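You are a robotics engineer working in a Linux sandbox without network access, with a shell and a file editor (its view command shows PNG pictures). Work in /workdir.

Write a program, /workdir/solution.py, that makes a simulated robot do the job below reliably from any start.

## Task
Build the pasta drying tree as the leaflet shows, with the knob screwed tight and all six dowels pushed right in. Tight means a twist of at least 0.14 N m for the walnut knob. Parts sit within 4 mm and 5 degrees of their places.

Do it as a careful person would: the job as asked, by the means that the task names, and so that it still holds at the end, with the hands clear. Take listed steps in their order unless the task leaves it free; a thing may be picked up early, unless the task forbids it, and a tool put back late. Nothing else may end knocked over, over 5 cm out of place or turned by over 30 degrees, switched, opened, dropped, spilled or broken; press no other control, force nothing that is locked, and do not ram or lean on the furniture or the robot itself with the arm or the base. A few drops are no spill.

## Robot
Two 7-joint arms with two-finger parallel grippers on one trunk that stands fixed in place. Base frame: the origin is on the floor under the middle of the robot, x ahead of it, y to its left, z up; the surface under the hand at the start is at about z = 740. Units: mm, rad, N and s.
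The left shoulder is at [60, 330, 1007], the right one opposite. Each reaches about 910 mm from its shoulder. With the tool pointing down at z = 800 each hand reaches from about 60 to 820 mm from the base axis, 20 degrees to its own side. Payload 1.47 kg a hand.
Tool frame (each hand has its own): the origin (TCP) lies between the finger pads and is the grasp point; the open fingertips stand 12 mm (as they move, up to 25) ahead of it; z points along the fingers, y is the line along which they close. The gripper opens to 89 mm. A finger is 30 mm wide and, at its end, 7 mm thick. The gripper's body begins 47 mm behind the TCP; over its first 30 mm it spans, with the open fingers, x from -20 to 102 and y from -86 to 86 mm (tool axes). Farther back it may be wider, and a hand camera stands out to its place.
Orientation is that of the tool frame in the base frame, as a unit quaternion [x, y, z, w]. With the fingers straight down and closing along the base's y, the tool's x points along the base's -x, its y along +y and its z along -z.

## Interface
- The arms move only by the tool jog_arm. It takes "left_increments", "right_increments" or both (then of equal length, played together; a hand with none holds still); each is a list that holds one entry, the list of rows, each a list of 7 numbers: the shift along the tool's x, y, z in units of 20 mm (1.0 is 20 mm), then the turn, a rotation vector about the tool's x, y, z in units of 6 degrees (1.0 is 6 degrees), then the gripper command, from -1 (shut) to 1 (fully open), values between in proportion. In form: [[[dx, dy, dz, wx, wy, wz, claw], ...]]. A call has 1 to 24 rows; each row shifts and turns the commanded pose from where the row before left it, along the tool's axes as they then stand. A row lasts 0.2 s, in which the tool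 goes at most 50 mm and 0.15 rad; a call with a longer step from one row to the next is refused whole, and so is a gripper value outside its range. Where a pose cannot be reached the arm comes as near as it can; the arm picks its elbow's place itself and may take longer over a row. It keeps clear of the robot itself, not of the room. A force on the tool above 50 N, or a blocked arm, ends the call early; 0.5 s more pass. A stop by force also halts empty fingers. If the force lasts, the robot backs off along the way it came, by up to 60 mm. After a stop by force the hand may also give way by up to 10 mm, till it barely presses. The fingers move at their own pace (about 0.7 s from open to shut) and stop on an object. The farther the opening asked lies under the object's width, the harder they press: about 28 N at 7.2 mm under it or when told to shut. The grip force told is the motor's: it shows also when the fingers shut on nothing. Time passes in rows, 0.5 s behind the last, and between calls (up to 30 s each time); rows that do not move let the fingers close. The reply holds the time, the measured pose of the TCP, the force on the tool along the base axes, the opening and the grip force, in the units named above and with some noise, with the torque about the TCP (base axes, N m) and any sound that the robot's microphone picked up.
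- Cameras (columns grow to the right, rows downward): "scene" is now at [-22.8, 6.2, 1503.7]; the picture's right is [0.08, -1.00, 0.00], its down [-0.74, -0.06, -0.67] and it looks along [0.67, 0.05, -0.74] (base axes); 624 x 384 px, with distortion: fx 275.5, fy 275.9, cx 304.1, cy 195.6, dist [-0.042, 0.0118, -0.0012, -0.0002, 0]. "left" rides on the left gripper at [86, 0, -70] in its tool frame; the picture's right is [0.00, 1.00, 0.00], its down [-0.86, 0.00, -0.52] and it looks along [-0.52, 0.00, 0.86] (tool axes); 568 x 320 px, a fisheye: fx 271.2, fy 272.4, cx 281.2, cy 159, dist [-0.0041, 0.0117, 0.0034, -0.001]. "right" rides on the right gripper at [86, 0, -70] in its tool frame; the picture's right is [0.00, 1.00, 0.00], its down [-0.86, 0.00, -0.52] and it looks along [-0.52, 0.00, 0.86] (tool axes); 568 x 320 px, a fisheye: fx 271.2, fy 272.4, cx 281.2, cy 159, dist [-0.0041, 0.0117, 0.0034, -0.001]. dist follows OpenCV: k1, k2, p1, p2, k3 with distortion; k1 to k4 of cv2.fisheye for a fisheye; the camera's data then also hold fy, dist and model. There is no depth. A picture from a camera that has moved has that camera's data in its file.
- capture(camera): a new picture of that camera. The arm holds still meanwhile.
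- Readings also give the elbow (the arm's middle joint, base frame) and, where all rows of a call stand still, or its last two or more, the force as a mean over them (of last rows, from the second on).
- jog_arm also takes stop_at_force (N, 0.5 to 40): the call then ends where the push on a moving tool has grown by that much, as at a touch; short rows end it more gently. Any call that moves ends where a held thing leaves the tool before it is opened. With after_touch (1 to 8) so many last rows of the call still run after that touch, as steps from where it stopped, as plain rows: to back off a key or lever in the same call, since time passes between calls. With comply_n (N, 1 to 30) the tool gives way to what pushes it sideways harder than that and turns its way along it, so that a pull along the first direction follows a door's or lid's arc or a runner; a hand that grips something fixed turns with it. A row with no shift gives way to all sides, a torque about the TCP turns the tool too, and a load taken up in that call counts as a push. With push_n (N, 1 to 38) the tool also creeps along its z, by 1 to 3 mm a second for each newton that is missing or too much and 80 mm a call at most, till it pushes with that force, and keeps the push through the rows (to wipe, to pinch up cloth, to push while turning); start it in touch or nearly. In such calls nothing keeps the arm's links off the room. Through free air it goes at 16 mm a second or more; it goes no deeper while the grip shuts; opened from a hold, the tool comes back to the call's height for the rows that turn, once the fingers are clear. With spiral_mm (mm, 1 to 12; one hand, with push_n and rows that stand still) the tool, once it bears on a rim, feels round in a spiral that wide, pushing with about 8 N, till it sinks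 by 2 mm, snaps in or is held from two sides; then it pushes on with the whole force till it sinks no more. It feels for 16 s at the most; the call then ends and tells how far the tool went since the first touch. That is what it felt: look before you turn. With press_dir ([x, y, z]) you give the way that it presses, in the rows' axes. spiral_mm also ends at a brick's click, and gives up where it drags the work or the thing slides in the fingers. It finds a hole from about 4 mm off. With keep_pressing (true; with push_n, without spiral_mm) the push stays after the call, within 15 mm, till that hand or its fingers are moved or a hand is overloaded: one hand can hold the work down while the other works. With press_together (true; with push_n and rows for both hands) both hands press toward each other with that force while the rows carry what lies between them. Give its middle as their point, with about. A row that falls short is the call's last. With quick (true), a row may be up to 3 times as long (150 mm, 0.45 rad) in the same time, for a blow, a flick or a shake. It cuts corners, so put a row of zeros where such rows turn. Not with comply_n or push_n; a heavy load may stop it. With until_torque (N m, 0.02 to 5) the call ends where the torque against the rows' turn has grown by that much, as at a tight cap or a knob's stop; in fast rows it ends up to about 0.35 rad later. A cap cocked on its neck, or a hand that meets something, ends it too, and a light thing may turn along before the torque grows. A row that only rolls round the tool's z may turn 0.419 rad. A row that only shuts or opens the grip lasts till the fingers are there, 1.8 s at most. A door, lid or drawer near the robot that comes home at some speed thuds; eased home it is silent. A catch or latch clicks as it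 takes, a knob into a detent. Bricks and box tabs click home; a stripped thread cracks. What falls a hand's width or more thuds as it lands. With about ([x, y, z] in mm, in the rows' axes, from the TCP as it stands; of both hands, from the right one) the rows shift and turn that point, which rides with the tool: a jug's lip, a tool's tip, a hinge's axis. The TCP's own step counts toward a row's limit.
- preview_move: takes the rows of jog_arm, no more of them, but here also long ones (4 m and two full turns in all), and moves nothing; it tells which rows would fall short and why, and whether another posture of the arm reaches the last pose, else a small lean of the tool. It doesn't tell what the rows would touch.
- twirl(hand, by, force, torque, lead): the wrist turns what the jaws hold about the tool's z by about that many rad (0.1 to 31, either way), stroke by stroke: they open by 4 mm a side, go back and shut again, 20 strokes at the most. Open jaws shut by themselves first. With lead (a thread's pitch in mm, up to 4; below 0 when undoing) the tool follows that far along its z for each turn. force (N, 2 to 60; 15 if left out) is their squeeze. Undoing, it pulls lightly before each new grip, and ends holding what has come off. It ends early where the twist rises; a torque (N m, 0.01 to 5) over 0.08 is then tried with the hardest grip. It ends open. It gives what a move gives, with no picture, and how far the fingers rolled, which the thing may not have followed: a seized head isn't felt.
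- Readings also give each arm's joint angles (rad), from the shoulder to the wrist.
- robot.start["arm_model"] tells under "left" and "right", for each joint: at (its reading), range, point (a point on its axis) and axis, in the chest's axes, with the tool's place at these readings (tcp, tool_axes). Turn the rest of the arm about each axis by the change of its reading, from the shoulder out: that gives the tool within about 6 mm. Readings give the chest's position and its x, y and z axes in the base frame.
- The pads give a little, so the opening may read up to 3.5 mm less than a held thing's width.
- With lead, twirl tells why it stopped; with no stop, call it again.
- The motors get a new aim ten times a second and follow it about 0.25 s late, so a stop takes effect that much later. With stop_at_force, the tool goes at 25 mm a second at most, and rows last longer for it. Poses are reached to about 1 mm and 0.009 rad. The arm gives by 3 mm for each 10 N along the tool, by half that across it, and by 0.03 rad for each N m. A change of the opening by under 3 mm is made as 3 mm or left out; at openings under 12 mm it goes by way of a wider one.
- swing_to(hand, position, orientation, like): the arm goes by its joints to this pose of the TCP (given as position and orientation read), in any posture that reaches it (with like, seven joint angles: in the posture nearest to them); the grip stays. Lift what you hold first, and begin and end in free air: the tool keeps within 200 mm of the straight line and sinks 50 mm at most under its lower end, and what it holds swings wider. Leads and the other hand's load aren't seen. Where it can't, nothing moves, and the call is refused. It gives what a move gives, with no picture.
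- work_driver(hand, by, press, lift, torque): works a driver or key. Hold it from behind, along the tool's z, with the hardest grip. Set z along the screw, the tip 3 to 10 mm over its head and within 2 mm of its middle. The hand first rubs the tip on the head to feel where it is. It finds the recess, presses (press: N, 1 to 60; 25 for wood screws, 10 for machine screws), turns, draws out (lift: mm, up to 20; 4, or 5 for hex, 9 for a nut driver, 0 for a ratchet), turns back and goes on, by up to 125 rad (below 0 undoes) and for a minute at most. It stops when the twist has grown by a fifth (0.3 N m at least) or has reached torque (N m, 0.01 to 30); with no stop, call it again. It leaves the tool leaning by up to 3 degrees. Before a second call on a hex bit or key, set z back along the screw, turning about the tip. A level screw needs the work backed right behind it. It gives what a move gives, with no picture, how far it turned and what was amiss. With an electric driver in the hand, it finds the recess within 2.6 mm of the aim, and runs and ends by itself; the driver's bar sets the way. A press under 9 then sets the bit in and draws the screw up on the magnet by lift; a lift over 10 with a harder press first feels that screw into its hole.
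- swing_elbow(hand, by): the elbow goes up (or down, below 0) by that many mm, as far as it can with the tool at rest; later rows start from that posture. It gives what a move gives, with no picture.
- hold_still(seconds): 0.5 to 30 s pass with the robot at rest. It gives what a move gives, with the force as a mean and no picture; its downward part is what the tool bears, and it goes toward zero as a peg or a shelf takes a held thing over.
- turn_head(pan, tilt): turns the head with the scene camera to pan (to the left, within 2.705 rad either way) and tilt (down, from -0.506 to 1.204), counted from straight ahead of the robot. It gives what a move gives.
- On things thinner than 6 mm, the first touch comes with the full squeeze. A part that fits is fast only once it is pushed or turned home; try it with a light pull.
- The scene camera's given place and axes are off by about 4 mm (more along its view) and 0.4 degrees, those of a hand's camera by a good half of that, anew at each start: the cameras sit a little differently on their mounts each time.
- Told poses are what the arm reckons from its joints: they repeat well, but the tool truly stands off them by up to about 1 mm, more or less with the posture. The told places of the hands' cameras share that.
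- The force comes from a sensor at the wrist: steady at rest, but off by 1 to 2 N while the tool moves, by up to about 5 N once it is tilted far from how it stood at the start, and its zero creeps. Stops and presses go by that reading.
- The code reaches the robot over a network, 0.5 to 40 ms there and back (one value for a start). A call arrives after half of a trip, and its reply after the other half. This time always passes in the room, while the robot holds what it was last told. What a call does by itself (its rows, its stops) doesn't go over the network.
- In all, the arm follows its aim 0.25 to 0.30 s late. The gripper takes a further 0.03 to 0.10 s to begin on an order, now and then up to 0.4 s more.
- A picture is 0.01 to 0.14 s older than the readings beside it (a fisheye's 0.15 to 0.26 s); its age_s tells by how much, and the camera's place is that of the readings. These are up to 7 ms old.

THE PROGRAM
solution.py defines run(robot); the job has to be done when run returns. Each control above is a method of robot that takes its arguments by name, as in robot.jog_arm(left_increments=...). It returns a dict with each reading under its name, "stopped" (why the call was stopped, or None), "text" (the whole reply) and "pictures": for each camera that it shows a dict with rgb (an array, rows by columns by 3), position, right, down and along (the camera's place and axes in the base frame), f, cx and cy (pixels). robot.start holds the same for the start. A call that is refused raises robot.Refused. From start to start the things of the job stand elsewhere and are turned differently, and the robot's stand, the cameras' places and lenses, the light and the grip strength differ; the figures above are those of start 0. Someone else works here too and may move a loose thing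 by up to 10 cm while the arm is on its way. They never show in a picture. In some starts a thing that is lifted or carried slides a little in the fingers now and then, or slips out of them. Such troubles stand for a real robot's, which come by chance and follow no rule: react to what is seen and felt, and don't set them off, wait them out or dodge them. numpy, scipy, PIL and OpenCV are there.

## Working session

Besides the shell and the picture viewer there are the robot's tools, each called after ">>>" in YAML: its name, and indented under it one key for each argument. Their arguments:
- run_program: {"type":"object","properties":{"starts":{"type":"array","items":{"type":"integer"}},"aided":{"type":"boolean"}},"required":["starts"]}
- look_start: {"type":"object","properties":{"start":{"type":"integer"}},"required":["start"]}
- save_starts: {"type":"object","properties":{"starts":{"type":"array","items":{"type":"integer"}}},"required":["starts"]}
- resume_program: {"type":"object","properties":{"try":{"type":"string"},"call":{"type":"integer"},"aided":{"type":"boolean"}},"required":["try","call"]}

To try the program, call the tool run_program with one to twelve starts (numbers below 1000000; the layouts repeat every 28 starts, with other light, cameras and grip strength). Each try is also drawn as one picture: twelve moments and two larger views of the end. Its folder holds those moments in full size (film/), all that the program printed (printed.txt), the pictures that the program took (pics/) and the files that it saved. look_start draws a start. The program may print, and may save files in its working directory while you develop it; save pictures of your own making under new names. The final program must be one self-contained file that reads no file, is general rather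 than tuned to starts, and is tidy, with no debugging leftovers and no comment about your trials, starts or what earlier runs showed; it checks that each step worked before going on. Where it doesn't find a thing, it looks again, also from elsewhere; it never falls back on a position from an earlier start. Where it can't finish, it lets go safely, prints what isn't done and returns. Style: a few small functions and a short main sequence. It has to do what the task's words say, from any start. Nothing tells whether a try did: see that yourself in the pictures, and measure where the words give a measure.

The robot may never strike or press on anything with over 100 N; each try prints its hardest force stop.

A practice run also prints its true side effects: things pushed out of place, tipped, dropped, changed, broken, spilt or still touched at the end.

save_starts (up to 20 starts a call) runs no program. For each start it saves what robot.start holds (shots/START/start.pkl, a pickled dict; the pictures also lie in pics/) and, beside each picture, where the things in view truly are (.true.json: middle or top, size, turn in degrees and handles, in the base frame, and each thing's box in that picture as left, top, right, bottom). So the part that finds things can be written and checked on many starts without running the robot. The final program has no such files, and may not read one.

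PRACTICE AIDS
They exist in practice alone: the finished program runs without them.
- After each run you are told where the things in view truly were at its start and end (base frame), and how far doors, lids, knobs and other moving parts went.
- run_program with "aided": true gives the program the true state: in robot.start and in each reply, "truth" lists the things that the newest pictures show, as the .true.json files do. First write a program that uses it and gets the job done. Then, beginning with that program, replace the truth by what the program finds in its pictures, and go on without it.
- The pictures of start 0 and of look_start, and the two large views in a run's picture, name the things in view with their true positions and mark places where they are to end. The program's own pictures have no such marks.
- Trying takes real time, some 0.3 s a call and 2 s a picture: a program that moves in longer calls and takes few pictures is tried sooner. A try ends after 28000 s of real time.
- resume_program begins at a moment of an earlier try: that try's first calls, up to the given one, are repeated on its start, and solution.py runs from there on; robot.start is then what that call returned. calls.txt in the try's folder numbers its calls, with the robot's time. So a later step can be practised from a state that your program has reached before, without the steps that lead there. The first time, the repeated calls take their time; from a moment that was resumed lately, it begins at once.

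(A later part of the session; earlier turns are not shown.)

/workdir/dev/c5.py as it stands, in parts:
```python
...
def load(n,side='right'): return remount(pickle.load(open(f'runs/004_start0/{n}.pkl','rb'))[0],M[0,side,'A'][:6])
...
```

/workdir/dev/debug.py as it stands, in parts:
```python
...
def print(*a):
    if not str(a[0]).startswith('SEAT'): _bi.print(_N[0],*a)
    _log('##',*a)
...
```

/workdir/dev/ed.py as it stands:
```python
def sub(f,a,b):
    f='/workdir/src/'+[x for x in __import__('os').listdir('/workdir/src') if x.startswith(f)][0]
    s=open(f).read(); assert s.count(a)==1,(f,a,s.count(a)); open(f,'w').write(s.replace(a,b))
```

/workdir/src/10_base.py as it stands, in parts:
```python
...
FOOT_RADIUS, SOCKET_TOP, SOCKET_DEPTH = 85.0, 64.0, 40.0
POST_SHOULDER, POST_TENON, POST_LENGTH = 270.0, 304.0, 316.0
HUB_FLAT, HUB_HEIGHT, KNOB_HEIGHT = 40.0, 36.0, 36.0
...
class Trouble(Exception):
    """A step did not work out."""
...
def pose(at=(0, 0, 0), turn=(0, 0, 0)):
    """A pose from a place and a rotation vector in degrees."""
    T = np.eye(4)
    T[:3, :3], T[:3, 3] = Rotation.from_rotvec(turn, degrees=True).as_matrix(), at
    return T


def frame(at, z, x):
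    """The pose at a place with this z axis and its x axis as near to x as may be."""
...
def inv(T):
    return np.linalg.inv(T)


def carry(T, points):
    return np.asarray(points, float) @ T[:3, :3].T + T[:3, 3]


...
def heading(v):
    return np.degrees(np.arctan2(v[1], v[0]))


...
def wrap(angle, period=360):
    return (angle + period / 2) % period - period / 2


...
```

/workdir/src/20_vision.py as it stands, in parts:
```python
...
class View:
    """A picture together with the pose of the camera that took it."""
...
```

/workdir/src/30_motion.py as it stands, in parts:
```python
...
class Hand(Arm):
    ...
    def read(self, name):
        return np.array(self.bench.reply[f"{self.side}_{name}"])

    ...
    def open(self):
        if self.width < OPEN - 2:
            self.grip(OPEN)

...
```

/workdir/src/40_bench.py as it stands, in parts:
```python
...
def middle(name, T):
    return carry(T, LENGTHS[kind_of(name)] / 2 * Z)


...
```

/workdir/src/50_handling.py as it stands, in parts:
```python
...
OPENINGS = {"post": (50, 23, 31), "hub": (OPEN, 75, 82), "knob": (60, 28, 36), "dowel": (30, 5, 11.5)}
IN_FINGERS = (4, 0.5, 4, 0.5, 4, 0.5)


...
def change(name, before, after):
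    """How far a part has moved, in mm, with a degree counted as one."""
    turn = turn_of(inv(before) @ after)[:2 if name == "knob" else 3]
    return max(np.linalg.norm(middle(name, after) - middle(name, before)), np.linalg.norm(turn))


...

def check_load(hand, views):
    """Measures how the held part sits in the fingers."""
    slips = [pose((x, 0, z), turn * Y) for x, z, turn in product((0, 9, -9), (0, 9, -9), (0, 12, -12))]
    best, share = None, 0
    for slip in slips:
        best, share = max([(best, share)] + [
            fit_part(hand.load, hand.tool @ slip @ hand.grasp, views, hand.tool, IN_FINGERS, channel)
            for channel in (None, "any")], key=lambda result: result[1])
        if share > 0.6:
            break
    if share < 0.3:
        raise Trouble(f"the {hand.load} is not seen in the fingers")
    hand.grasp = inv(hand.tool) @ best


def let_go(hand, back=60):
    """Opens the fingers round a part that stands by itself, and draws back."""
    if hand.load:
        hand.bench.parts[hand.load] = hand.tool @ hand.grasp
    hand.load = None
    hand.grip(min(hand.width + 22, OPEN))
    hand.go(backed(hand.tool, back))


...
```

```bash
cd /workdir; awk '$1>=20 && $1<=37' runs/025_start17/log.txt | grep -v "FIT" | cut -c1-200; echo;  awk '$1>=24 && $1<=44' runs/025_start20/log.txt | grep -v "FIT" | cut -c1-200; ls runs/025_start0; cat runs/025_start0/calls.txt | sed -n 20,40p | cut -c1-200
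```

```text
20    truth right foot [827, -46, 772] 100/0; post [590, -317, 753] 85/90; hub [650, -22, 758] 177/0; dowel [592, 323, 757] -29/90; dowel [627, 304, 757] -29/90; dowel [662, 284, 757] -29/90; dowel [6
21 t32/1.9 jog_arm r grip<pick_up<take<push_on  [ 595.9 -258.2  768.3] F [-1.1  0.   3.3] M [-0.02, -0.06, -0.03] w 30.0  
22 t34/2.4 jog_arm r go<pick_up<take<push_on  [ 594.8 -258.9  837.8] F [-0.4 -0.2 -1.2] M [0.09, -0.07, -0.03] w 30.0  
23    truth right foot [827, -46, 772] 100/0; post [590, -318, 822] 164/90; hub [650, -22, 758] 177/0; dowel [592, 323, 757] -29/90; dowel [627, 304, 757] -29/90; dowel [662, 284, 757] -29/90; dowel [
24 t36/2.2 swing_to r travel<hold_over<push_on  [ 687.9 -231.8  827.5] F [-0.1  0.  -1.1] M [0.06, 0.02, 0.0] w 30.0  
25 t38/1.5 swing_to r travel<hold_over<push_on  [ 737.1 -205.3  854.3] F [ 0.1  0.2 -1.1] M [0.01, 0.07, -0.03] w 30.0  
26 t39/1.9 swing_to r travel<hold_over<push_on  [ 729.2 -174.3  903.7] F [-0.1  0.5 -1.7] M [-0.02, -0.04, -0.09] w 29.6  
27 t40/1.2 hold_still r travel<hold_over<push_on  [ 729.5 -174.6  903.7] F [ 0.2  0.6 -1.6] M [-0.02, -0.03, -0.09] w 29.6  
28    truth right foot [827, -46, 772] 100/0; post [745, -175, 962] -4/1; hub [650, -22, 758] 177/0; dowel [592, 323, 757] -29/90; dowel [627, 304, 757] -29/90; dowel [662, 284, 757] -29/90; dowel [69
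29 t42/1.6 swing_to r travel<hold_over<push_on  [724.8 -84.7 910.5] F [-0.4  0.3 -1.5] M [0.0, -0.04, -0.07] w 29.6  
30 t43/1.5 swing_to r travel<hold_over<push_on  [679.5  -8.8 902.7] F [-0.2  0.4 -1.4] M [-0.01, -0.02, -0.07] w 29.6  
31 t44/1.1 hold_still r travel<hold_over<push_on  [679.7  -9.1 903.1] F [-0.9  0.2 -1.3] M [-0.01, -0.03, -0.11] w 29.6  
32    truth right foot [827, -46, 772] 100/0; post [691, 1, 961] 38/0; hub [650, -22, 758] 177/0; dowel [592, 323, 757] -29/90; dowel [627, 304, 757] -29/90; dowel [662, 284, 757] -29/90; dowel [698, 
33 t46/1.6 jog_arm r go<hold_over<push_on  [679.5  -8.8 923.2] F [-0.6  0.7 -1.3] M [-0.03, -0.02, -0.14] w 29.6  
34 t48/3.3 jog_arm r go<hold_over<push_on  [815.5 -55.2 923.8] F [-0.8  0.4 -1. ] M [-0.05, 0.01, -0.12] w 29.6  
35    truth right foot [827, -46, 772] 100/0; post [826, -46, 982] 32/0; hub [650, -22, 758] 177/0; dowel [592, 323, 757] -29/90; dowel [627, 304, 757] -29/90; dowel [662, 284, 757] -29/90; dowel [698
36 t50/1.6 jog_arm r go<hold_over<push_on  [813.8 -55.5 909.1] F [-0.4  0.4 -1.2] M [-0.04, 0.0, -0.1] w 29.6  
37 t67/24.3 jog_arm r press<push_on {'push_n': 20, 'press_dir': [-0.97, -0.0, 0.24], 'spiral_mm': 4} [815.5 -54.4 898.9] F [1.8 0.1 7.2] M [0.06, -0.31, -0.13] w 25.8  the right tool went since the fi

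24    truth right foot [674, -326, 772] 149/0; post [487, -472, 753] 81/90; hub [565, -44, 758] -176/0; dowel [543, 133, 757] 1/90; dowel [583, 134, 757] 1/90; dowel [623, 134, 757] 1/90; dowel [664, 
25 t36/1.9 jog_arm r grip<pick_up<take<push_on  [ 495.9 -414.9  768.2] F [-0.3 -0.2  0.2] M [0.01, 0.01, 0.01] w 30.0  
26 t38/2.6 jog_arm r go<pick_up<take<push_on  [ 496.2 -415.   838.5] F [ 0.  -0.3 -1.2] M [0.1, -0.02, -0.02] w 30.0  
27    truth right foot [674, -326, 772] 149/0; post [487, -472, 824] -84/90; hub [565, -44, 758] -176/0; dowel [543, 133, 757] 1/90; dowel [583, 134, 757] 1/90; dowel [623, 134, 757] 1/90; dowel [664,
28 t40/2.2 swing_to r travel<hold_over<push_on  [ 527.6 -328.6 1010.8] F [-0.4 -0.2 -1. ] M [0.11, -0.05, 0.02] w 30.0  
29 t42/1.9 swing_to r travel<hold_over<push_on  [ 515.8 -256.  1038.7] F [ 0.5  0.  -1.8] M [0.02, -0.01, -0.03] w 30.0  
30 t44/2.4 swing_to r travel<hold_over<push_on  [ 507.1 -315.1  904.8] F [ 0.6 -0.1 -1.1] M [0.04, 0.03, -0.06] w 30.0  
31 t45/1.2 hold_still r travel<hold_over<push_on  [ 507.2 -315.   904.4] F [ 0.5  0.  -1.2] M [0.01, 0.02, -0.06] w 30.0  
32    truth right foot [674, -326, 772] 149/0; post [511, -325, 963] -60/5; hub [565, -44, 758] -176/0; dowel [543, 133, 757] 1/90; dowel [583, 134, 757] 1/90; dowel [623, 134, 757] 1/90; dowel [664, 
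33 t48/2.8 swing_to r travel<hold_over<push_on  [ 475.7 -141.5 1082.2] F [ 0.4 -0.1 -1.4] M [0.06, 0.03, -0.02] w 30.0  
34 t49/2.2 swing_to r travel<hold_over<push_on  [ 514.5 -193.9 1031.3] F [ 0.4 -0.6 -1.7] M [0.09, 0.01, 0.01] w 30.0  
35 t51/2.0 swing_to r travel<hold_over<push_on  [ 541.2 -243.4  903.1] F [ 0.6 -0.1 -1.8] M [-0.05, 0.01, -0.08] w 30.0  
36 t52/1.2 hold_still r travel<hold_over<push_on  [ 541.  -243.6  902.8] F [ 0.6  0.1 -1.7] M [-0.05, 0.02, -0.08] w 30.0  
37    truth right foot [674, -326, 772] 149/0; post [541, -255, 962] -85/4; hub [565, -44, 758] -176/0; dowel [543, 133, 757] 1/90; dowel [583, 134, 757] 1/90; dowel [623, 134, 757] 1/90; dowel [664, 
38 t53/1.5 jog_arm r go<hold_over<push_on  [ 540.2 -243.4  920.8] F [ 0.5 -0.4 -1.7] M [-0.03, 0.02, -0.07] w 29.7  
39 t56/3.2 jog_arm r go<hold_over<push_on  [ 672.  -304.2  921.3] F [ 0.5 -0.3 -1.7] M [-0.05, 0.02, -0.06] w 29.7  
40    truth right foot [674, -326, 772] 149/0; post [671, -314, 979] -93/4; hub [565, -44, 758] -176/0; dowel [543, 133, 757] 1/90; dowel [583, 134, 757] 1/90; dowel [623, 134, 757] 1/90; dowel [664, 
41 t58/1.7 jog_arm r go<hold_over<push_on  [ 671.7 -304.1  903.7] F [ 0.4 -0.2 -1.6] M [-0.02, 0.01, -0.05] w 29.7  
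42 t63/7.0 jog_arm r press<push_on {'push_n': 20, 'press_dir': [-0.99, 0.02, 0.17], 'spiral_mm': 4} [ 671.3 -303.4  893. ] F [ 0.3 -0.1  0.5] M [-0.01, 0.07, -0.1] w 29.7 STOP stopped in row 10 (right
43 t64/2.0 hold_still r push_on  [ 671.3 -303.4  893. ] F [ 0.7 -0.6 -0.2] M [-0.01, 0.03, -0.08] w 29.7  
43 ## SEAT post [ 0.3 -0.2 33.5] [0.1 0.5 2.2]
44 t66/2.0 jog_arm r go<push_on  [ 671.3 -303.7  918. ] F [ 0.6 -0.2 -1.7] M [-0.04, 0.03, -0.08] w 29.7  
calls.txt
film
film.png
fits.pkl
log.txt
pics
printed.txt
solution.py
states.pkl
20 26.2 s jog_arm
21 27.7 s jog_arm
22 30.3 s jog_arm
23 30.4 s capture
24 32.2 s jog_arm
25 34.3 s jog_arm
26 34.3 s capture
27 36.4 s swing_to
28 37.9 s swing_to
29 39.6 s swing_to
30 40.7 s hold_still
31 40.8 s capture
32 42.4 s swing_to
33 43.7 s swing_to
34 45.1 s swing_to
35 46.4 s swing_to
36 47.5 s hold_still
37 47.6 s capture
38 49.0 s jog_arm
39 51.6 s jog_arm
40 51.6 s capture
```

```bash
cd /workdir; f(){ awk -v a=$2 -v b=$3 '$1>=a && $1<=b' runs/$1/log.txt | grep -v "FIT\|truth" | cut -c1-${C:-230}; echo; }; f 025_start10 276 290; f 025_start17 124 132; f 025_start20 155 162; f 025_start20 388 403; C=700 f 025_start20 42 42;  grep -h twirl runs/025_start2/log.txt | cut -c1-600
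```

```text
277 t590/3.3 jog_arm l grip<pick_up<take<fit_dowel  [439.7 286.1 772.6] F [0.3 0.2 0.3] M [-0.06, 0.03, 0.01] w 9.9  
278 t592/4.4 jog_arm l go<pick_up<take<fit_dowel  [439.4 286.3 842.9] F [0.1 0.1 0. ] M [-0.04, 0.03, 0.02] w 9.9  
280 t594/3.3 swing_to l travel<start_dowel<fit_dowel  [551.9 169.5 887. ] F [0.2 0.3 0. ] M [-0.05, 0.05, -0.02] w 9.9  
281 swing_to travel<start_dowel<fit_dowel REFUSED it found no way there; nothing moved
281 ## Setback: it found no way there; nothing moved
282 t595/2.0 jog_arm r grip<let_go<free_hands  [ 505.  -181.4 1075.3] F [ 0.3 -0.4  0.4] M [0.09, 0.05, -0.01] w 88.9  
283 t597/2.2 jog_arm r go<let_go<free_hands  [ 504.6 -181.7 1176.7] F [ 0.2 -0.2  0.2] M [0.05, 0.03, -0.02] w 88.9  
284 t600/3.0 swing_to l travel<hover<survey  [559.9  10.7 790.9] F [0.1 0.5 0.1] M [-0.04, 0.06, -0.04] w 9.9  
285 t601/1.3 hold_still l travel<hover<survey  [560.   10.7 790.8] F [0.2 0.1 0.3] M [-0.02, 0.1, -0.01] w 9.9  
286 t603/2.6 swing_to r travel<park<survey  [ 485.5 -445.6 1143.6] F [ 0.5 -0.7  0.6] M [0.13, 0.11, 0.01] w 88.9  
287 t605/1.7 swing_to r travel<park<survey  [ 330.5 -619.6 1080.1] F [ 0.  -0.8  0.5] M [0.13, 0.04, 0.02] w 88.9  
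288 t606/1.4 hold_still r travel<park<survey  [ 331.  -618.9 1079.6] F [ 0.3 -0.6  0.5] M [0.11, 0.09, -0.01] w 88.9  
289 t607/1.1 turn_head r survey {'pan': 0, 'tilt': 0.85} [ 331.  -618.8 1079.7] F [ 0.3 -0.6  0.5] M [0.13, 0.08, 0.0] w 88.9  
290 ## SEAT sighting foot 0.93 [ 505. -175.  740.] 0.0

124 t267/1.6 hold_still r travel<hover<survey  [ 679.9 -290.1  806.9] F [ 0.1 -0.2 -1.4] M [0.04, 0.09, 0.0] w 25.8  
125 t268/1.1 turn_head r survey {'pan': 0, 'tilt': 0.85} [ 679.9 -290.1  806.9] F [ 0.3 -0.2 -1.1] M [0.04, 0.12, -0.01] w 25.8  
126 ## SEAT sighting foot 0.92 [817.5 -52.5 740. ] 0.0
126 ## SEAT sighting rest 0.95 [682.5 272.5 740. ] 60.0
126 ## SEAT sighting hub 0.89 [645. -25. 740.] 0.0
126 ## SEAT sighting knob 0.89 [ 695.  -442.5  740. ] 0.0
127 t271/3.0 swing_to r travel<hold_over<push_on  [ 765.2 -225.6  855.1] F [-0.4 -0.3 -2. ] M [0.05, -0.02, 0.01] w 25.8  
128 t272/1.6 swing_to r travel<hold_over<push_on  [ 820.3 -176.4  937.5] F [-0.3  0.6 -1.8] M [-0.05, -0.02, -0.07] w 25.8  
129 t274/1.8 swing_to r travel<hold_over<push_on  [ 803.1 -164.3  914.6] F [ 0.   0.  -1.7] M [0.02, 0.0, 0.01] w 25.8  
130 swing_to travel<hold_over<push_on REFUSED it found no way there; nothing moved
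130 ## Setback: it found no way there; nothing moved
131 t275/1.4 jog_arm l grip<let_go<free_hands  [ 329.8  619.9 1079.8] F [-0.1  0.   0.3] M [0.02, 0.0, -0.02] w 88.9  
132 t277/2.1 jog_arm l go<let_go<free_hands  [ 309.2  598.7 1174. ] F [ 0.2 -0.3  0.1] M [0.06, 0.04, 0.01] w 88.9  

156 t252/2.1 jog_arm r grip<pick_up<take<push_on  [ 535.9 -201.2  768.1] F [-0.2 -0.4 -0.4] M [0.01, 0.0, 0.02] w 80.1  
157 t254/3.4 jog_arm r go<pick_up<take<push_on  [ 536.1 -201.5  838.5] F [ 0.3  0.1 -1.3] M [-0.01, 0.01, -0.02] w 80.1  
159 t256/3.1 swing_to r travel<hold_over<push_on  [ 683.9 -168.7  920.3] F [-0.2 -0.1 -1.5] M [0.0, -0.08, 0.02] w 80.1  
160 swing_to travel<hold_over<push_on REFUSED it found no way there; nothing moved
160 ## Setback: it found no way there; nothing moved
161 t258/1.8 jog_arm l grip<let_go<free_hands  [ 330.2  620.  1079.9] F [-0.3 -0.5 -0.7] M [0.12, -0.11, 0.03] w 88.8  
162 t260/2.4 jog_arm l go<let_go<free_hands  [ 308.9  598.1 1174.3] F [-0.3 -0.2 -0.7] M [0.08, -0.1, 0.01] w 88.8  

388 t605/1.6 swing_to l travel<slide_tree<screw_knob  [ 370.2 -192.5  793.6] F [ 0.2 -0.7 -1. ] M [0.01, -0.09, 0.09] w 88.8  
389 t606/1.5 swing_to l travel<slide_tree<screw_knob  [ 432.4 -191.5  862.3] F [-0.9 -0.4 -1.7] M [-0.03, -0.34, 0.17] w 88.8  
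390 t608/1.1 hold_still l travel<slide_tree<screw_knob  [ 432.3 -191.5  861.8] F [-1.  -0.4 -1.7] M [-0.03, -0.34, 0.18] w 88.8  
392 t612/4.9 jog_arm l go<slide_tree<screw_knob {'stop_at_force': 7} [ 511.6 -219.5  833. ] F [-1.  -0.5 -1.6] M [-0.02, -0.31, 0.19] w 88.8  
393 t614/2.7 jog_arm l grip<slide_tree<screw_knob  [ 511.  -220.3  833.6] F [-2.2 -1.  -1.1] M [0.14, -0.2, 0.27] w 26.1  
394 t618/8.8 jog_arm l go<slide_tree<screw_knob  [ 502.4 -190.1  832.6] F [ 2.9 -4.7 -1.8] M [0.22, -0.36, -0.32] w 27.9  
395 t620/2.4 jog_arm l grip<open<slide_tree<screw_knob  [ 502.6 -189.9  832.4] F [-1.8 -0.4 -1.9] M [0.17, -0.4, 0.04] w 88.5  
396 t622/2.0 jog_arm l go<slide_tree<screw_knob  [ 420.  -218.8  861. ] F [-1.6 -0.1 -1.8] M [0.15, -0.38, 0.0] w 88.5  
398 swing_to travel<park<screw_knob REFUSED it found no way there; nothing moved
398 ## Setback: it found no way there; nothing moved
399 t624/1.5 jog_arm l grip<let_go<free_hands  [ 420.1 -218.7  860.9] F [-1.7 -0.3 -1.8] M [0.16, -0.38, 0.02] w 88.5  
400 t625/1.3 jog_arm l go<let_go<free_hands  [ 410.8 -222.5  871.5] F [-1.9 -0.3 -1.9] M [0.16, -0.41, 0.01] w 88.5  left hand out of reach, approached as far as the arm can: row 2 (row 2: the arm would meet the other arm; short b
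401 swing_to travel<park<survey REFUSED it found no way there; nothing moved
401 ## Setback: it found no way there; nothing moved
402 t627/1.6 jog_arm l grip<let_go<free_hands  [ 410.8 -222.5  871.4] F [-1.8 -0.3 -1.9] M [0.16, -0.4, 0.02] w 88.5  
403 t628/0.9 jog_arm l go<let_go<free_hands  [ 410.8 -222.5  871.4] F [-1.7 -0.3 -1.8] M [0.16, -0.39, 0.03] w 88.5  left hand out of reach, approached as far as the arm can: row 1 (row 1: the arm would meet the other arm; short b

42 t63/7.0 jog_arm r press<push_on {'push_n': 20, 'press_dir': [-0.99, 0.02, 0.17], 'spiral_mm': 4} [ 671.3 -303.4  893. ] F [ 0.3 -0.1  0.5] M [-0.01, 0.07, -0.1] w 29.7 STOP stopped in row 10 (right hand): it sank and bears again, or is held from two sides; the commanded pose is now the measured one the right tool went since the first touch: [-0.3, -0.3, -6.6] | stopped in row 10 (right hand): it sank and bears again, or is held from two sides; the commanded pose is now the measured one

221 t378/45.3 twirl r screw_knob {'by': 10, 'force': 15, 'torque': 0.22, 'lead': 1.0} [ 523.  -175.  1108.7] F [-0.5  0.2 -0.2] M [-0.04, -0.08, 0.0] w 48.8  fingers rolled: 10.001 | strokes: 5
223 t420/42.2 twirl r screw_knob {'by': 10, 'force': 15, 'torque': 0.22, 'lead': 1.0} [ 521.1 -176.2 1108.9] F [-0.3 -0.1  0.2] M [0.02, -0.05, -0.01] w 49.2  fingers rolled: 10.001 | strokes: 5
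225 t463/43.3 twirl r screw_knob {'by': 10, 'force': 15, 'torque': 0.22, 'lead': 1.0} [ 521.5 -177.  1107.5] F [-0.3  0.   0. ] M [0.01, -0.05, 0.0] w 49.2  fingers rolled: 10.001 | strokes: 5
227 t510/53.3 twirl r screw_knob {'by': 10, 'force': 15, 'torque': 0.22, 'lead': 1.0} [ 521.1 -176.  1106.6] F [-0.6 -0.1  0.1] M [0.02, -0.11, 0.01] w 50.0 STOP the twist at the wrist rose to the torque asked for fingers rolled: 8.046 | strokes: 5 | stopped: the twist at the wrist rose to the torque asked for
228 t578/80.3 twirl r screw_knob {'by': -31, 'force': 25, 'lead': -1.0} [ 522.1 -175.2 1109.3] F [-0.5 -0.3  0.1] M [0.03, -0.08, -0.01] w 48.8  fingers rolled: -15.708 | strokes: 6
```

```bash
cd /workdir; ls runs/025_start20/film; python -c "
from PIL import Image; import glob
f=sorted(glob.glob('runs/025_start20/film/*'))
im=Image.open(f[-1]); print(im.size, f[-3:])"; python - <<'E'
import pickle,numpy as np
st=pickle.load(open('/workdir/shots/20/start.pkl','rb'))
print(st.keys()); print(st['arm_model']['right'])
E
```

```text
00_0s.png
01_34s.png
02_74s.png
03_99s.png
04_153s.png
05_227s.png
06_272s.png
07_321s.png
08_419s.png
09_483s.png
10_567s.png
11_645s.png
(640, 400) ['runs/025_start20/film/09_483s.png', 'runs/025_start20/film/10_567s.png', 'runs/025_start20/film/11_645s.png']
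dict_keys(['stopped', 'text', 'clock', 'left_position', 'left_orientation', 'left_wrist_force', 'left_moment', 'left_gripper_width', 'left_gripper_force', 'left_joint angles', 'left_elbow', 'right_position', 'right_orientation', 'right_wrist_force', 'right_moment', 'right_gripper_width', 'right_gripper_force', 'right_joint angles', 'right_elbow', 'chest position', 'chest axes', 'head pan, tilt', 'pictures', 'arm_model'])
{'at': [1.01334, -0.48346, -0.36652, 2.11272, -0.16738, 1.48597, -2.44137], 'range': [[-3.05433, 3.05433], [-2.02458, 2.05949], [-3.05433, 3.05433], [-0.05236, 3.15905], [-3.05433, 3.05433], [-1.65806, 3.10669], [-3.05433, 3.05433]], 'point': [[60.0, -330.0, 0.0], [60.0, -330.0, 0.0], [-12.1, -445.6, 259.4], [26.9, -418.7, 282.2], [301.2, -204.6, 329.3], [301.2, -204.6, 329.3], [359.3, -155.6, 232.3]], 'axis': [[0.0, 0.0, 1.0], [-0.8486, 0.5291, 0.0], [-0.246, -0.3945, 0.8854], [-0.6243, 0.7632, 0.1666], [0.7621, 0.6419, -0.0848], [-0.6442, 0.7649, 0.0006], [-0.0004, 0.0004, -1.0]], 'slides': [False, False, False, False, False, False, False], 'tcp': [359.2, -155.6, 82.5], 'tool_axes': [[-1.0, 0.0003, 0.0004], [0.0003, 1.0, 0.0004], [-0.0004, 0.0004, -1.0]]}
```

View /workdir/runs/025_start20/film.png

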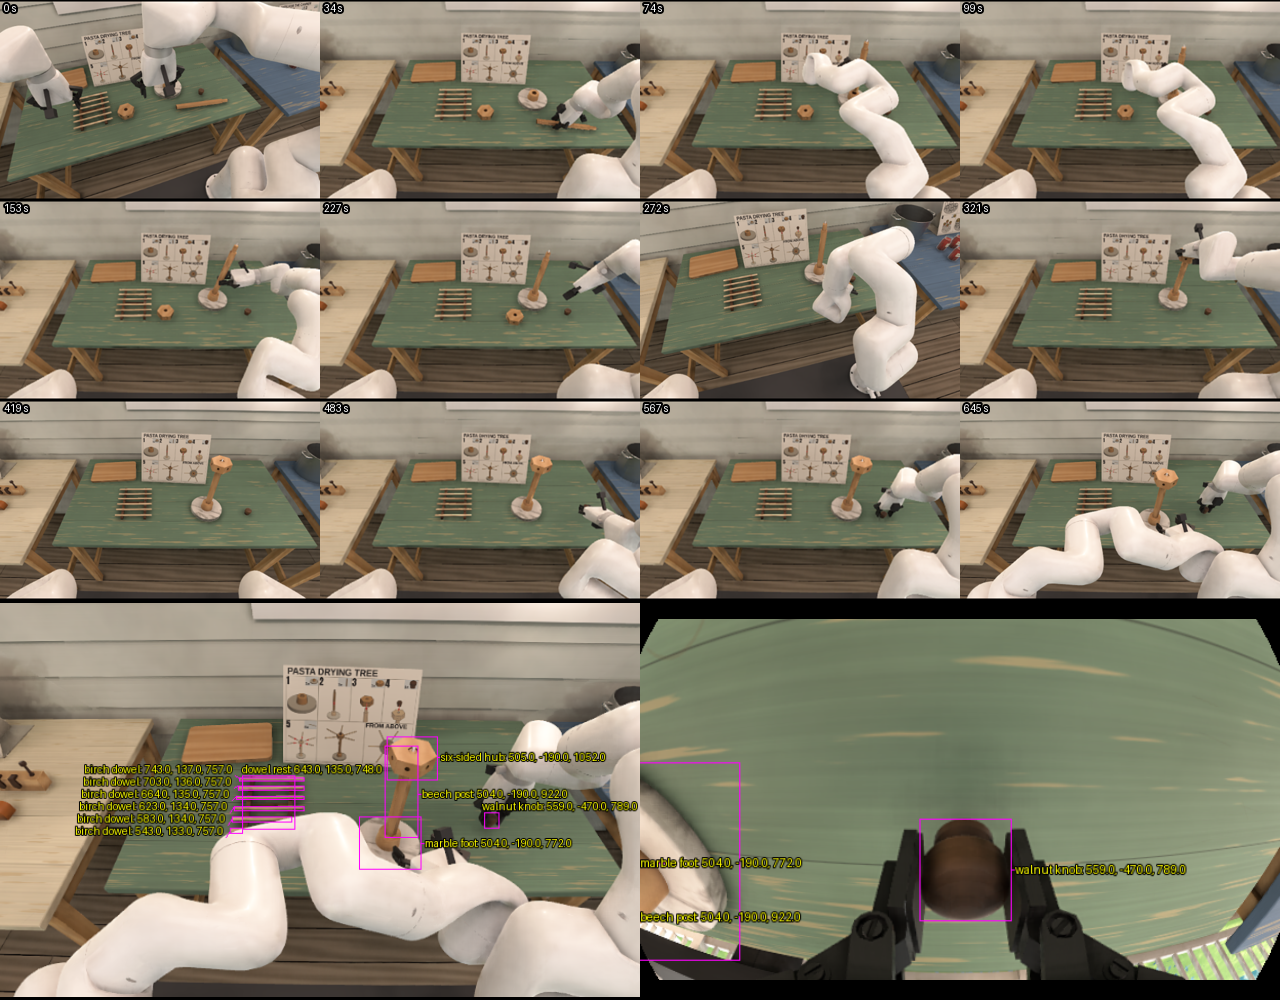

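```bash
cd /workdir; rm -rf /tmp/src_025; cp -r src /tmp/src_025; cat dev/ed.py dev/mock.py; cat dev/t13.py; grep -h "grip<pick_up<take<push_on\|grip<pick_up<push_on" runs/0*/log.txt | grep -o " w [23][0-9]\.[0-9]" | sort | uniq -c; python - <<'E'
import glob,re,collections,numpy as np
d=collections.defaultdict(list)
for f in glob.glob('/workdir/runs/02[345]*/log.txt'):
    last=None
    for l in open(f):
        m=re.search(r'^(\d+)\s+FIT \d+ (\w+) check_load<(\w+)\S* share ([\d.]+)',l)
        if m:
            k=(m[2],m[3]); 
            if last and last[0]==m[1] and last[1]==k:
                if last[2]<2: d[k][-1]=max(d[k][-1],float(m[4]))
                last[2]+=1
            else: d[k].append(float(m[4])); last=[m[1],k,1]
for k,v in sorted(d.items()): print(k,len(v),np.percentile(v,[0,10,25,50,75]).round(2))
E
```

```text
def sub(f,a,b):
    f='/workdir/src/'+[x for x in __import__('os').listdir('/workdir/src') if x.startswith(f)][0]
    s=open(f).read(); assert s.count(a)==1,(f,a,s.count(a)); open(f,'w').write(s.replace(a,b))
exec(open('/workdir/dev/load.py').read())
sys.path.insert(0,'/workdir/dev')
from lay2 import things
class Fake:
    def __init__(s,n): s.start=pickle.load(open(f'/workdir/shots/{n}/start.pkl','rb'))
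def truth_parts(n):
    th,dw=things(n); P={}
    for key,name in (('foot','marble foot'),('hub','six-sided hub'),('knob','walnut knob')):
        t=th[name]; P[key]=pose((*t['centre'][:2],TABLE),t['yaw']*Z)
    t=th['beech post']; way=level(t['yaw']); way=way if way[1]<0 else -way
    P['post']=frame(np.array(t['centre'])-158*way,way,Z)
    dw=sorted(dw,key=lambda t:t['centre'][0])
    for i,t in enumerate(dw):
        way=level(t['yaw']+90); P[f'dowel {i}']=frame(np.array(t['centre'])-100*way,way,Z)
    return P
def parked(n):
    b=Bench(Fake(n)); b.reply=dict(b.reply); b.leaflet=pose((1000,0,TABLE))
    for h in (b.left,b.right):
        s=np.sign(h.shoulder[1]); G=leaning((330,s*620,1080),s*45,30)
        set_q(h,h.choose([[G]])[1])
    return b
def set_q(h,q):
    T=h.chain(q[None])[0][0]; r=h.bench.reply
    r[h.side+'_joint angles']=q.tolist(); r[h.side+'_position']=T[:3,3].tolist(); r[h.side+'_orientation']=Rotation.from_matrix(T[:3,:3]).as_quat().tolist()
exec(open('/workdir/dev/mock.py').read())
b=parked(17); h=b.right
def plans_for(name):
    below,height,depth,viewpoint=SEATS[name]
    tool = lambda seat, up: b.parts[below] @ pose(up * Z) @ seat @ inv(h.grasp)
    seats = [pose(height * Z, turn * Z) for turn in range(0, 360, 30 if name == "knob" else 60)] * 2
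    plans=[]
    for i, seat in enumerate(seats):
        T = tool(seat, 0)
        aside = np.multiply(viewpoint, (1, 1 if i < len(seats) / 2 else -1, 1))
        plans.append([moved(T, carry(frame((0, 0, 0), Z, T[:3, 0] + T[:3, 2]), aside)), tool(seat, depth + 20), T])
    return plans
b.leaflet=pose((1100,0,TABLE))
for tilt in (35,50,60):
  for x,y in ((740,-46),(780,-46),(827,-46),(860,-46),(900,-46),(720,90),(780,120),(435,24),(380,24)):
    out=''
    for yaw in range(0,60,10):
        foot=pose((x,y,TABLE),yaw*Z); b.parts={'foot':foot,'post':foot@pose(24*Z)}; b.built=['foot','post']
        h.load='hub'; h.grasp=inv(leaning(28*Z,30,tilt)); b.reply['right_gripper_width']=80
        out+='+' if h.choose(plans_for('hub'),spare=b.built) else '-'
    print(tilt,x,y,out)
for x,y in ((740,-46),(780,-46),(827,-46),(860,-46),(900,-46),(720,90),(780,120),(435,24),(380,24)):
    out=''
    for yaw in range(0,60,10):
        foot=pose((x,y,TABLE),yaw*Z); b.parts={'foot':foot}; b.built=['foot']
        h.load='post'; h.grasp=inv(leaning((14.6, 0, 100), 180, 75)); b.reply['right_gripper_width']=26
        out+='+' if h.choose(plans_for('post'),spare=b.built) else '-'
    print('post',x,y,out)
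      3  w 29.9
     15  w 30.0
      5  w 30.1
('dowel', 'pick_up') 38 [0.92 0.97 0.98 0.99 1.  ]
('dowel', 'start_dowel') 72 [0.65 0.79 0.84 0.9  0.95]
('hub', 'hold_over') 18 [0.87 0.88 0.94 0.96 0.98]
('hub', 'pick_up') 10 [0.92 0.96 0.97 0.98 0.99]
('knob', 'hold_over') 20 [0.7  0.74 0.76 0.82 0.88]
('knob', 'pick_up') 23 [0.79 0.81 0.84 0.92 0.98]
('post', 'hold_over') 91 [0.24 0.51 0.6  0.91 0.98]
('post', 'pick_up') 13 [0.37 0.42 0.68 0.94 0.99]
```

```bash
cd /workdir; python - <<'E'
import sys; sys.path.insert(0,'dev')
from ed import sub
s=open('src/50_handling.py').read()
a=s.index('def check_load'); b=s.index('def let_go')
s=s[:a]+'''def rolls_in_fingers(hand):
    """The grasps that agree with the opening: the post, taken across its corners, may have rolled."""
    if hand.load != "post":
        return [hand.grasp]
    rolled = np.degrees(np.arccos(min(hand.width / POST_CORNERS, 1)))
    believed = wrap(heading(inv(hand.grasp)[:3, 1]) - 30, 60)
    return [hand.grasp @ pose(turn=(believed - roll) * Z) for roll in (rolled, -rolled)]


def check_load(hand, views):
    """Measures how the held part sits in the fingers, where it may have slid or turned."""
    name, tool, fits = hand.load, hand.tool, []
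    leeway = (4, 0.5, 4, 0.5, 4, 4 if name == "post" else 0.5)
    for x, z, turn in product((0, 9, -9), (0, 9, -9), (0, 12, -12)):
        for grasp, channel in product(rolls_in_fingers(hand), (None, "any")):
            guess = tool @ pose((x, 0, z), turn * Y) @ grasp
            held_at = carry(guess, inv(grasp)[2, 3] * Z)
            about = frame(held_at, guess[:3, 2], np.cross(tool[:3, 1], guess[:3, 2]))
            T, share = fit_part(name, guess, views, about, leeway, channel)
            fits.append((share - min(0.02 * change(name, tool @ grasp, T), 0.2), T))
        score, T = max(fits, key=lambda result: result[0])
        if score > 0.7:
            break
    if score < 0.25:
        raise Trouble(f"the {name} is not seen in the fingers")
    hand.grasp = inv(tool) @ T


'''+s[b:]
s=s.replace('IN_FINGERS = (4, 0.5, 4, 0.5, 4, 0.5)\n','')
open('src/50_handling.py','w').write(s)
sub('10','POST_SHOULDER, POST_TENON, POST_LENGTH = 270.0, 304.0, 316.0','POST_SHOULDER, POST_TENON, POST_LENGTH, POST_CORNERS = 270.0, 304.0, 316.0, 30.0')
E
cat dev/load.py; cat dev/show.py | head -30
cat > dev/t18.py <<'E'
# offline: re-run check_load on the stored post views, in sequence, and compare with the truth
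exec(open('/workdir/dev/load.py').read())
import re,time
class H: pass
def view_of(v):
    lens,cam,clear=v; V=View(lens,cam); V.clear=np.unpackbits(clear)[:V.clear.size].reshape(V.clear.shape); return V
for run in sys.argv[1:]:
    F=pickle.load(open(f'/workdir/runs/{run}/fits.pkl','rb')); W={}
    for l in open(f'/workdir/runs/{run}/log.txt'):
        m=re.search(r'^(\d+) t\S+ \w+ r .* w ([\d.]+)',l)
        if m: W[int(m[1])]=float(m[2])
    seen=set(); h=H(); h.load='post'; h.grasp=None
    for i,f in enumerate(F):
        if f['name']!='post' or 'check_load' not in f['where'] or f['call'] in seen: continue
        seen.add(f['call']); h.tool=f['about']; h.width=W[max(k for k in W if k<=f['call'])]
        if 'pick_up' in f['where']: h.grasp=inv(h.tool)@f['T0']
        sh=[]; fp=fit_part
        def fit_part(*a,**k):
            r=fp(*a,**k); sh.append(r[1]); return r
        t0=time.time()
        try: check_load(h,[view_of(v) for v in f['views']])
        except Trouble as e: print(e)
        fit_part=fp
        T=h.tool@h.grasp; t=[t for t in f['truth'] if 'post' in t['name']]
        if not t: continue
        t=t[0]
        print(run,i,f['call'],f['where'].split('<')[1],'w',h.width,'n',len(sh),np.round(sh[:4],2).tolist(),round(max(sh),2),'err',(middle('post',T)-t['centre']).round(1),'tilt %.1f/%s'%(np.degrees(np.arccos(T[2,2])),t['tilt']),'yaw err %.1f'%wrap(heading(T[:3,0])-t['yaw'],60),'roll %.1f'%wrap(heading(inv(h.grasp)[:3,1])-30,60),'%.1fs'%(time.time()-t0))
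        if len(seen)>11: break
E
python dev/t18.py 025_start0 025_start17 025_start20 025_start2 025_start10 023_start113 023_start129
```

```text
import glob,sys,pickle,json
for f in sorted(glob.glob('/workdir/src/*.py')): exec(compile(open(f).read(),f,'exec'))
np.set_printoptions(precision=2,suppress=True,linewidth=170)
def draw(view,items,scale=2):
    im=cv2.resize(view.lens['rgb'][...,::-1],None,fx=scale,fy=scale,interpolation=cv2.INTER_CUBIC)
    m=cv2.resize(view.clear,None,fx=scale,fy=scale,interpolation=cv2.INTER_NEAREST)==0
    im[m]=(im[m]*0.7+np.array([70,0,0])).clip(0,255)
    for name,T in items:
        ed=outline(name,carry(inv(T),view.camera[:3,3])) if isinstance(name,str) else name
        for (p,a,b),ch in ed:
            f,n,iv,g=view.edges(carry(T,p),a@T[:3,:3].T,b@T[:3,:3].T,ch,2)
            at=view.project(carry(T,p)); ok=g&(np.linalg.norm(f-at,axis=1)<1)
            for (u,v),o,i in zip(at,ok,iv):
                if abs(u)<3000 and abs(v)<3000:
                    cv2.circle(im,(int(((u+.5)*scale-.5)*16),int(((v+.5)*scale-.5)*16)),14,(0,255,0) if o else (0,0,255) if i else (255,128,0),-1,cv2.LINE_AA,4)
    return im
def grid(ims,cols,out='/workdir/dev/a.png'):
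    h=max(i.shape[0] for i in ims);w=max(i.shape[1] for i in ims)
    W=np.zeros((h*((len(ims)+cols-1)//cols),w*cols,3),np.uint8)
    for k,i in enumerate(ims): W[k//cols*h:k//cols*h+i.shape[0],k%cols*w:k%cols*w+i.shape[1]]=i
    cv2.imwrite(out,W)
exec(open('/workdir/dev/load.py').read())
def views_of(l):
    out=[]
    for lens,cam,clear in l['views']:
        v=View(lens,cam); v.clear=np.unpackbits(clear).reshape(v.clear.shape); out.append(v)
    return out
if __name__=='__main__':
    L=pickle.load(open(f'/workdir/runs/{sys.argv[1]}/fits.pkl','rb')); ims=[]
    for i in map(int,sys.argv[3:]):
        for v in views_of(L[i]):
            im=draw(v,[(kind_of(L[i]['name']),L[i]['T'])],float(sys.argv[2]))
            cv2.putText(im,f"{i} {L[i]['where'][:40]} {L[i]['share']:.2f}",(8,18),0,0.5,(0,255,255)); ims.append(im)
    grid(ims,max(1,int(3.2/float(sys.argv[2]))))
025_start0 3 26 pick_up w 30.0 n 108 [0.36, 0.26, 0.36, 0.26] 0.75 err [-1.3  6.3 -0.9] tilt 89.8/90 yaw err 3.6 roll -0.1 4.4s
025_start0 11 31 hold_over w 30.0 n 4 [0.99, 0.96, 0.99, 0.96] 0.99 err [ 0.5  1.  -1.3] tilt 0.2/0 yaw err -0.4 roll 0.3 0.2s
025_start0 16 37 hold_over w 29.6 n 4 [0.73, 0.62, 0.9, 0.98] 0.98 err [-0.2  0.3 -0.4] tilt 0.2/0 yaw err 0.4 roll -9.6 0.2s
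025_start0 19 40 hold_over w 29.6 n 4 [0.51, 0.59, 0.82, 0.97] 0.97 err [-0.1  0.8 -0.1] tilt 0.1/0 yaw err -0.2 roll -8.9 0.2s
025_start0 21 47 hold_over w 25.9 n 4 [0.88, 0.94, 0.91, 0.94] 0.94 err [-0.1  0.4 -1.9] tilt 1.3/2 yaw err 0.3 roll 29.7 0.2s
025_start0 24 50 hold_over w 25.9 n 4 [0.81, 0.95, 0.83, 0.95] 0.95 err [ 0.2  0.8 -0.4] tilt 0.1/0 yaw err 0.3 roll 29.7 0.2s
025_start0 42 57 hold_over w 25.9 n 4 [0.87, 0.95, 0.86, 0.95] 0.95 err [-0.1 -0.  -0.3] tilt 1.2/1 yaw err -0.4 roll 29.2 0.2s
025_start0 63 60 hold_over w 25.9 n 4 [0.87, 0.95, 0.88, 0.95] 0.95 err [ 0.2  0.1 -0.1] tilt 0.2/0 yaw err 0.1 roll 29.5 0.2s
025_start0 81 84 hold_over w 25.9 n 4 [0.97, 0.97, 0.98, 0.97] 0.98 err [ 0.2  1.2 -0.8] tilt 0.9/1 yaw err -0.3 roll -29.8 0.2s
025_start0 118 90 hold_over w 25.9 n 4 [0.88, 0.9, 0.89, 0.9] 0.9 err [ 0.7  0.6 -0.6] tilt 0.5/0 yaw err -0.8 roll -29.2 0.2s
025_start0 173 93 hold_over w 25.9 n 4 [0.85, 0.98, 0.85, 0.98] 0.98 err [ 0.2  0.6 -0.9] tilt 1.0/1 yaw err 0.1 roll 29.6 0.2s
025_start0 185 100 hold_over w 25.9 n 4 [0.88, 0.98, 0.88, 0.98] 0.98 err [ 0.3  0.3 -1.2] tilt 3.5/3 yaw err 0.1 roll 29.4 0.2s
025_start17 2 23 pick_up w 30.0 n 4 [0.92, 0.95, 0.92, 0.95] 0.95 err [-0.6  1.1  0.2] tilt 90.3/90 yaw err -29.2 roll -0.7 0.2s
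025_start17 4 28 hold_over w 29.6 n 4 [0.97, 0.96, 0.81, 0.82] 0.97 err [0.2 0.4 0.9] tilt 0.7/1 yaw err -2.0 roll 5.7 0.2s
025_start17 7 32 hold_over w 29.6 n 4 [0.22, 0.93, 0.29, 0.76] 0.93 err [-0.1  0.1  1. ] tilt 0.1/0 yaw err -2.0 roll 5.3 0.2s
025_start17 10 35 hold_over w 29.6 n 4 [0.79, 0.86, 0.59, 0.59] 0.86 err [0.6 0.2 0.4] tilt 0.2/0 yaw err -0.3 roll 7.9 0.2s
025_start17 12 42 hold_over w 25.8 n 4 [0.67, 0.87, 0.67, 0.83] 0.87 err [ 0.9 -0.1 -0.4] tilt 3.6/4 yaw err -0.9 roll -29.6 0.2s
025_start17 15 45 hold_over w 25.8 n 4 [0.76, 0.9, 0.76, 0.89] 0.9 err [0.7 0.4 0.3] tilt 0.2/0 yaw err -0.3 roll 30.0 0.2s
025_start17 51 54 hold_over w 25.8 n 4 [0.89, 0.97, 0.86, 0.97] 0.97 err [ 0.5  0.4 -0.7] tilt 1.8/2 yaw err -0.2 roll -29.7 0.2s
025_start17 106 57 hold_over w 25.8 n 4 [0.26, 0.68, 0.26, 0.95] 0.95 err [ 0.1  0.3 -0.6] tilt 0.4/0 yaw err 0.2 roll 29.8 0.2s
025_start17 124 79 hold_over w 25.8 n 4 [1.0, 0.94, 1.0, 0.94] 1.0 err [0.7 0.7 3.8] tilt 6.2/6 yaw err -0.6 roll -29.4 0.2s
025_start17 127 85 hold_over w 25.8 n 4 [0.89, 0.98, 0.89, 0.98] 0.98 err [0.8 0.5 4.2] tilt 0.4/0 yaw err -0.4 roll -29.2 0.2s
025_start17 130 88 hold_over w 25.8 n 4 [0.85, 0.93, 0.85, 0.94] 0.94 err [0.2 0.3 4. ] tilt 0.3/0 yaw err -0.3 roll 29.7 0.2s
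025_start17 132 97 hold_over w 25.8 n 4 [0.87, 0.92, 0.88, 0.94] 0.94 err [1.1 0.1 3.6] tilt 0.1/0 yaw err 1.0 roll 29.5 0.2s
025_start20 6 27 pick_up w 30.0 n 76 [0.15, 0.38, 0.15, 0.38] 0.9 err [ 1.5  6.4 -0.9] tilt 89.6/90 yaw err 29.0 roll 1.6 3.1s
025_start20 18 32 hold_over w 30.0 n 4 [0.94, 0.98, 0.94, 0.98] 0.98 err [ 0.7 -0.1 -1.8] tilt 5.0/5 yaw err -1.0 roll 0.5 0.2s
025_start20 21 37 hold_over w 30.0 n 4 [1.0, 0.98, 1.0, 0.98] 1.0 err [ 0.1 -0.2 -1.2] tilt 4.2/4 yaw err -0.6 roll 0.3 0.2s
025_start20 24 40 hold_over w 29.7 n 4 [0.83, 0.99, 0.87, 0.63] 0.99 err [ 0.2 -0.7 -0.8] tilt 4.1/4 yaw err -1.6 roll 4.8 0.2s
025_start20 26 48 hold_over w 29.7 n 4 [0.99, 0.95, 0.94, 0.9] 0.99 err [-0.1 -0.4 -0.2] tilt 4.8/5 yaw err -2.1 roll 4.9 0.2s
025_start20 29 51 hold_over w 29.7 n 4 [0.88, 0.97, 0.84, 0.84] 0.97 err [ 0.1 -0.5 -0.8] tilt 5.5/5 yaw err -2.2 roll 5.2 0.2s
025_start20 31 60 hold_over w 29.7 n 4 [0.99, 0.98, 0.91, 0.87] 0.99 err [ 0.2 -0.9  0.1] tilt 4.9/5 yaw err -2.3 roll 5.0 0.2s
025_start20 34 63 hold_over w 29.7 n 4 [0.9, 0.99, 0.78, 0.84] 0.99 err [-0.1 -0.4 -0.9] tilt 5.3/5 yaw err -2.0 roll 4.9 0.2s
025_start20 36 85 hold_over w 29.7 n 4 [1.0, 0.96, 0.91, 0.86] 1.0 err [0.6 0.5 0.7] tilt 4.5/4 yaw err -0.6 roll 6.1 0.2s
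025_start20 41 88 hold_over w 29.7 n 4 [0.98, 0.95, 0.92, 0.79] 0.98 err [ 0.3  0.5 -0.5] tilt 2.3/2 yaw err -1.2 roll 6.1 0.2s
025_start20 44 91 hold_over w 29.7 n 4 [0.83, 0.94, 0.73, 0.84] 0.94 err [ 0.4  0.4 -1.5] tilt 0.3/0 yaw err -0.5 roll 5.5 0.2s
025_start20 46 99 hold_over w 29.7 n 4 [0.99, 0.96, 0.96, 0.86] 0.99 err [ 0.3  0.1 -0.5] tilt 2.2/2 yaw err -1.0 roll 5.5 0.2s
025_start2 3 27 pick_up w 30.0 n 4 [0.99, 0.88, 0.99, 0.88] 0.99 err [ 0.9 -0.8  0.7] tilt 89.8/90 yaw err 0.3 roll 0.4 0.2s
025_start2 5 33 hold_over w 30.0 n 4 [0.95, 0.98, 0.95, 0.98] 0.98 err [0.5 0.  0.8] tilt 0.2/0 yaw err -0.2 roll 0.4 0.2s
025_start2 8 36 hold_over w 30.0 n 4 [0.98, 0.97, 0.98, 0.97] 0.98 err [ 1.1 -0.   0.2] tilt 0.3/0 yaw err -0.7 roll 0.6 0.2s
025_start2 11 39 hold_over w 30.0 n 4 [0.86, 0.98, 0.86, 0.98] 0.98 err [ 0.8 -0.  -1.3] tilt 0.6/0 yaw err 0.2 roll 0.4 0.2s
025_start10 3 26 pick_up w 29.9 n 52 [0.48, 0.67, 0.42, 0.64] 0.77 err [ 0.5 -3.9 -0.7] tilt 89.9/90 yaw err 27.4 roll 2.1 2.1s
025_start10 8 57 pick_up w 29.9 n 4 [1.0, 0.99, 0.98, 0.96] 1.0 err [-0.1 -0.9 -0.3] tilt 89.9/90 yaw err -23.1 roll -3.7 0.2s
025_start10 10 66 hold_over w 29.9 n 4 [0.99, 0.96, 0.99, 0.96] 0.99 err [ 0.3  1.  -1.2] tilt 0.2/0 yaw err -1.6 roll 1.3 0.2s
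025_start10 13 69 hold_over w 29.9 n 4 [0.85, 0.96, 0.86, 0.95] 0.96 err [-0.1  0.1 -0.9] tilt 0.2/1 yaw err -2.0 roll 1.9 0.2s
023_start113 3 27 pick_up w 30.0 n 4 [0.94, 0.98, 0.94, 0.98] 0.98 err [-0.1  1.3 -0.7] tilt 90.1/90 yaw err -10.3 roll -0.2 0.2s
023_start113 5 32 hold_over w 30.0 n 4 [1.0, 0.96, 1.0, 0.96] 1.0 err [0.1 0.4 0.1] tilt 0.1/0 yaw err 0.4 roll 0.4 0.2s
023_start113 11 35 hold_over w 30.0 n 4 [1.0, 0.96, 1.0, 0.96] 1.0 err [0.6 1.  0.1] tilt 0.3/0 yaw err -1.0 roll 0.9 0.2s
023_start113 14 38 hold_over w 30.0 n 4 [0.87, 0.94, 0.87, 0.94] 0.94 err [ 0.4  1.1 -1.3] tilt 0.2/0 yaw err -0.4 roll 0.7 0.2s
023_start129 3 27 pick_up w 30.1 n 4 [0.92, 0.88, 0.92, 0.88] 0.92 err [-0.5  0.1 -0.6] tilt 90.1/90 yaw err -0.1 roll -0.1 0.2s
023_start129 5 32 hold_over w 30.1 n 4 [1.0, 0.93, 1.0, 0.93] 1.0 err [ 0.8 -0.6  0.6] tilt 0.2/0 yaw err -0.3 roll 0.2 0.2s
023_start129 8 36 hold_over w 30.1 n 4 [0.53, 0.72, 0.53, 0.72] 0.72 err [ 0.8 -0.3  1.1] tilt 0.2/0 yaw err 0.0 roll 0.3 0.2s
023_start129 11 39 hold_over w 30.1 n 4 [0.87, 0.91, 0.87, 0.91] 0.91 err [ 0.5 -0.2  0.1] tilt 0.2/0 yaw err -0.3 roll -0.0 0.2s
```

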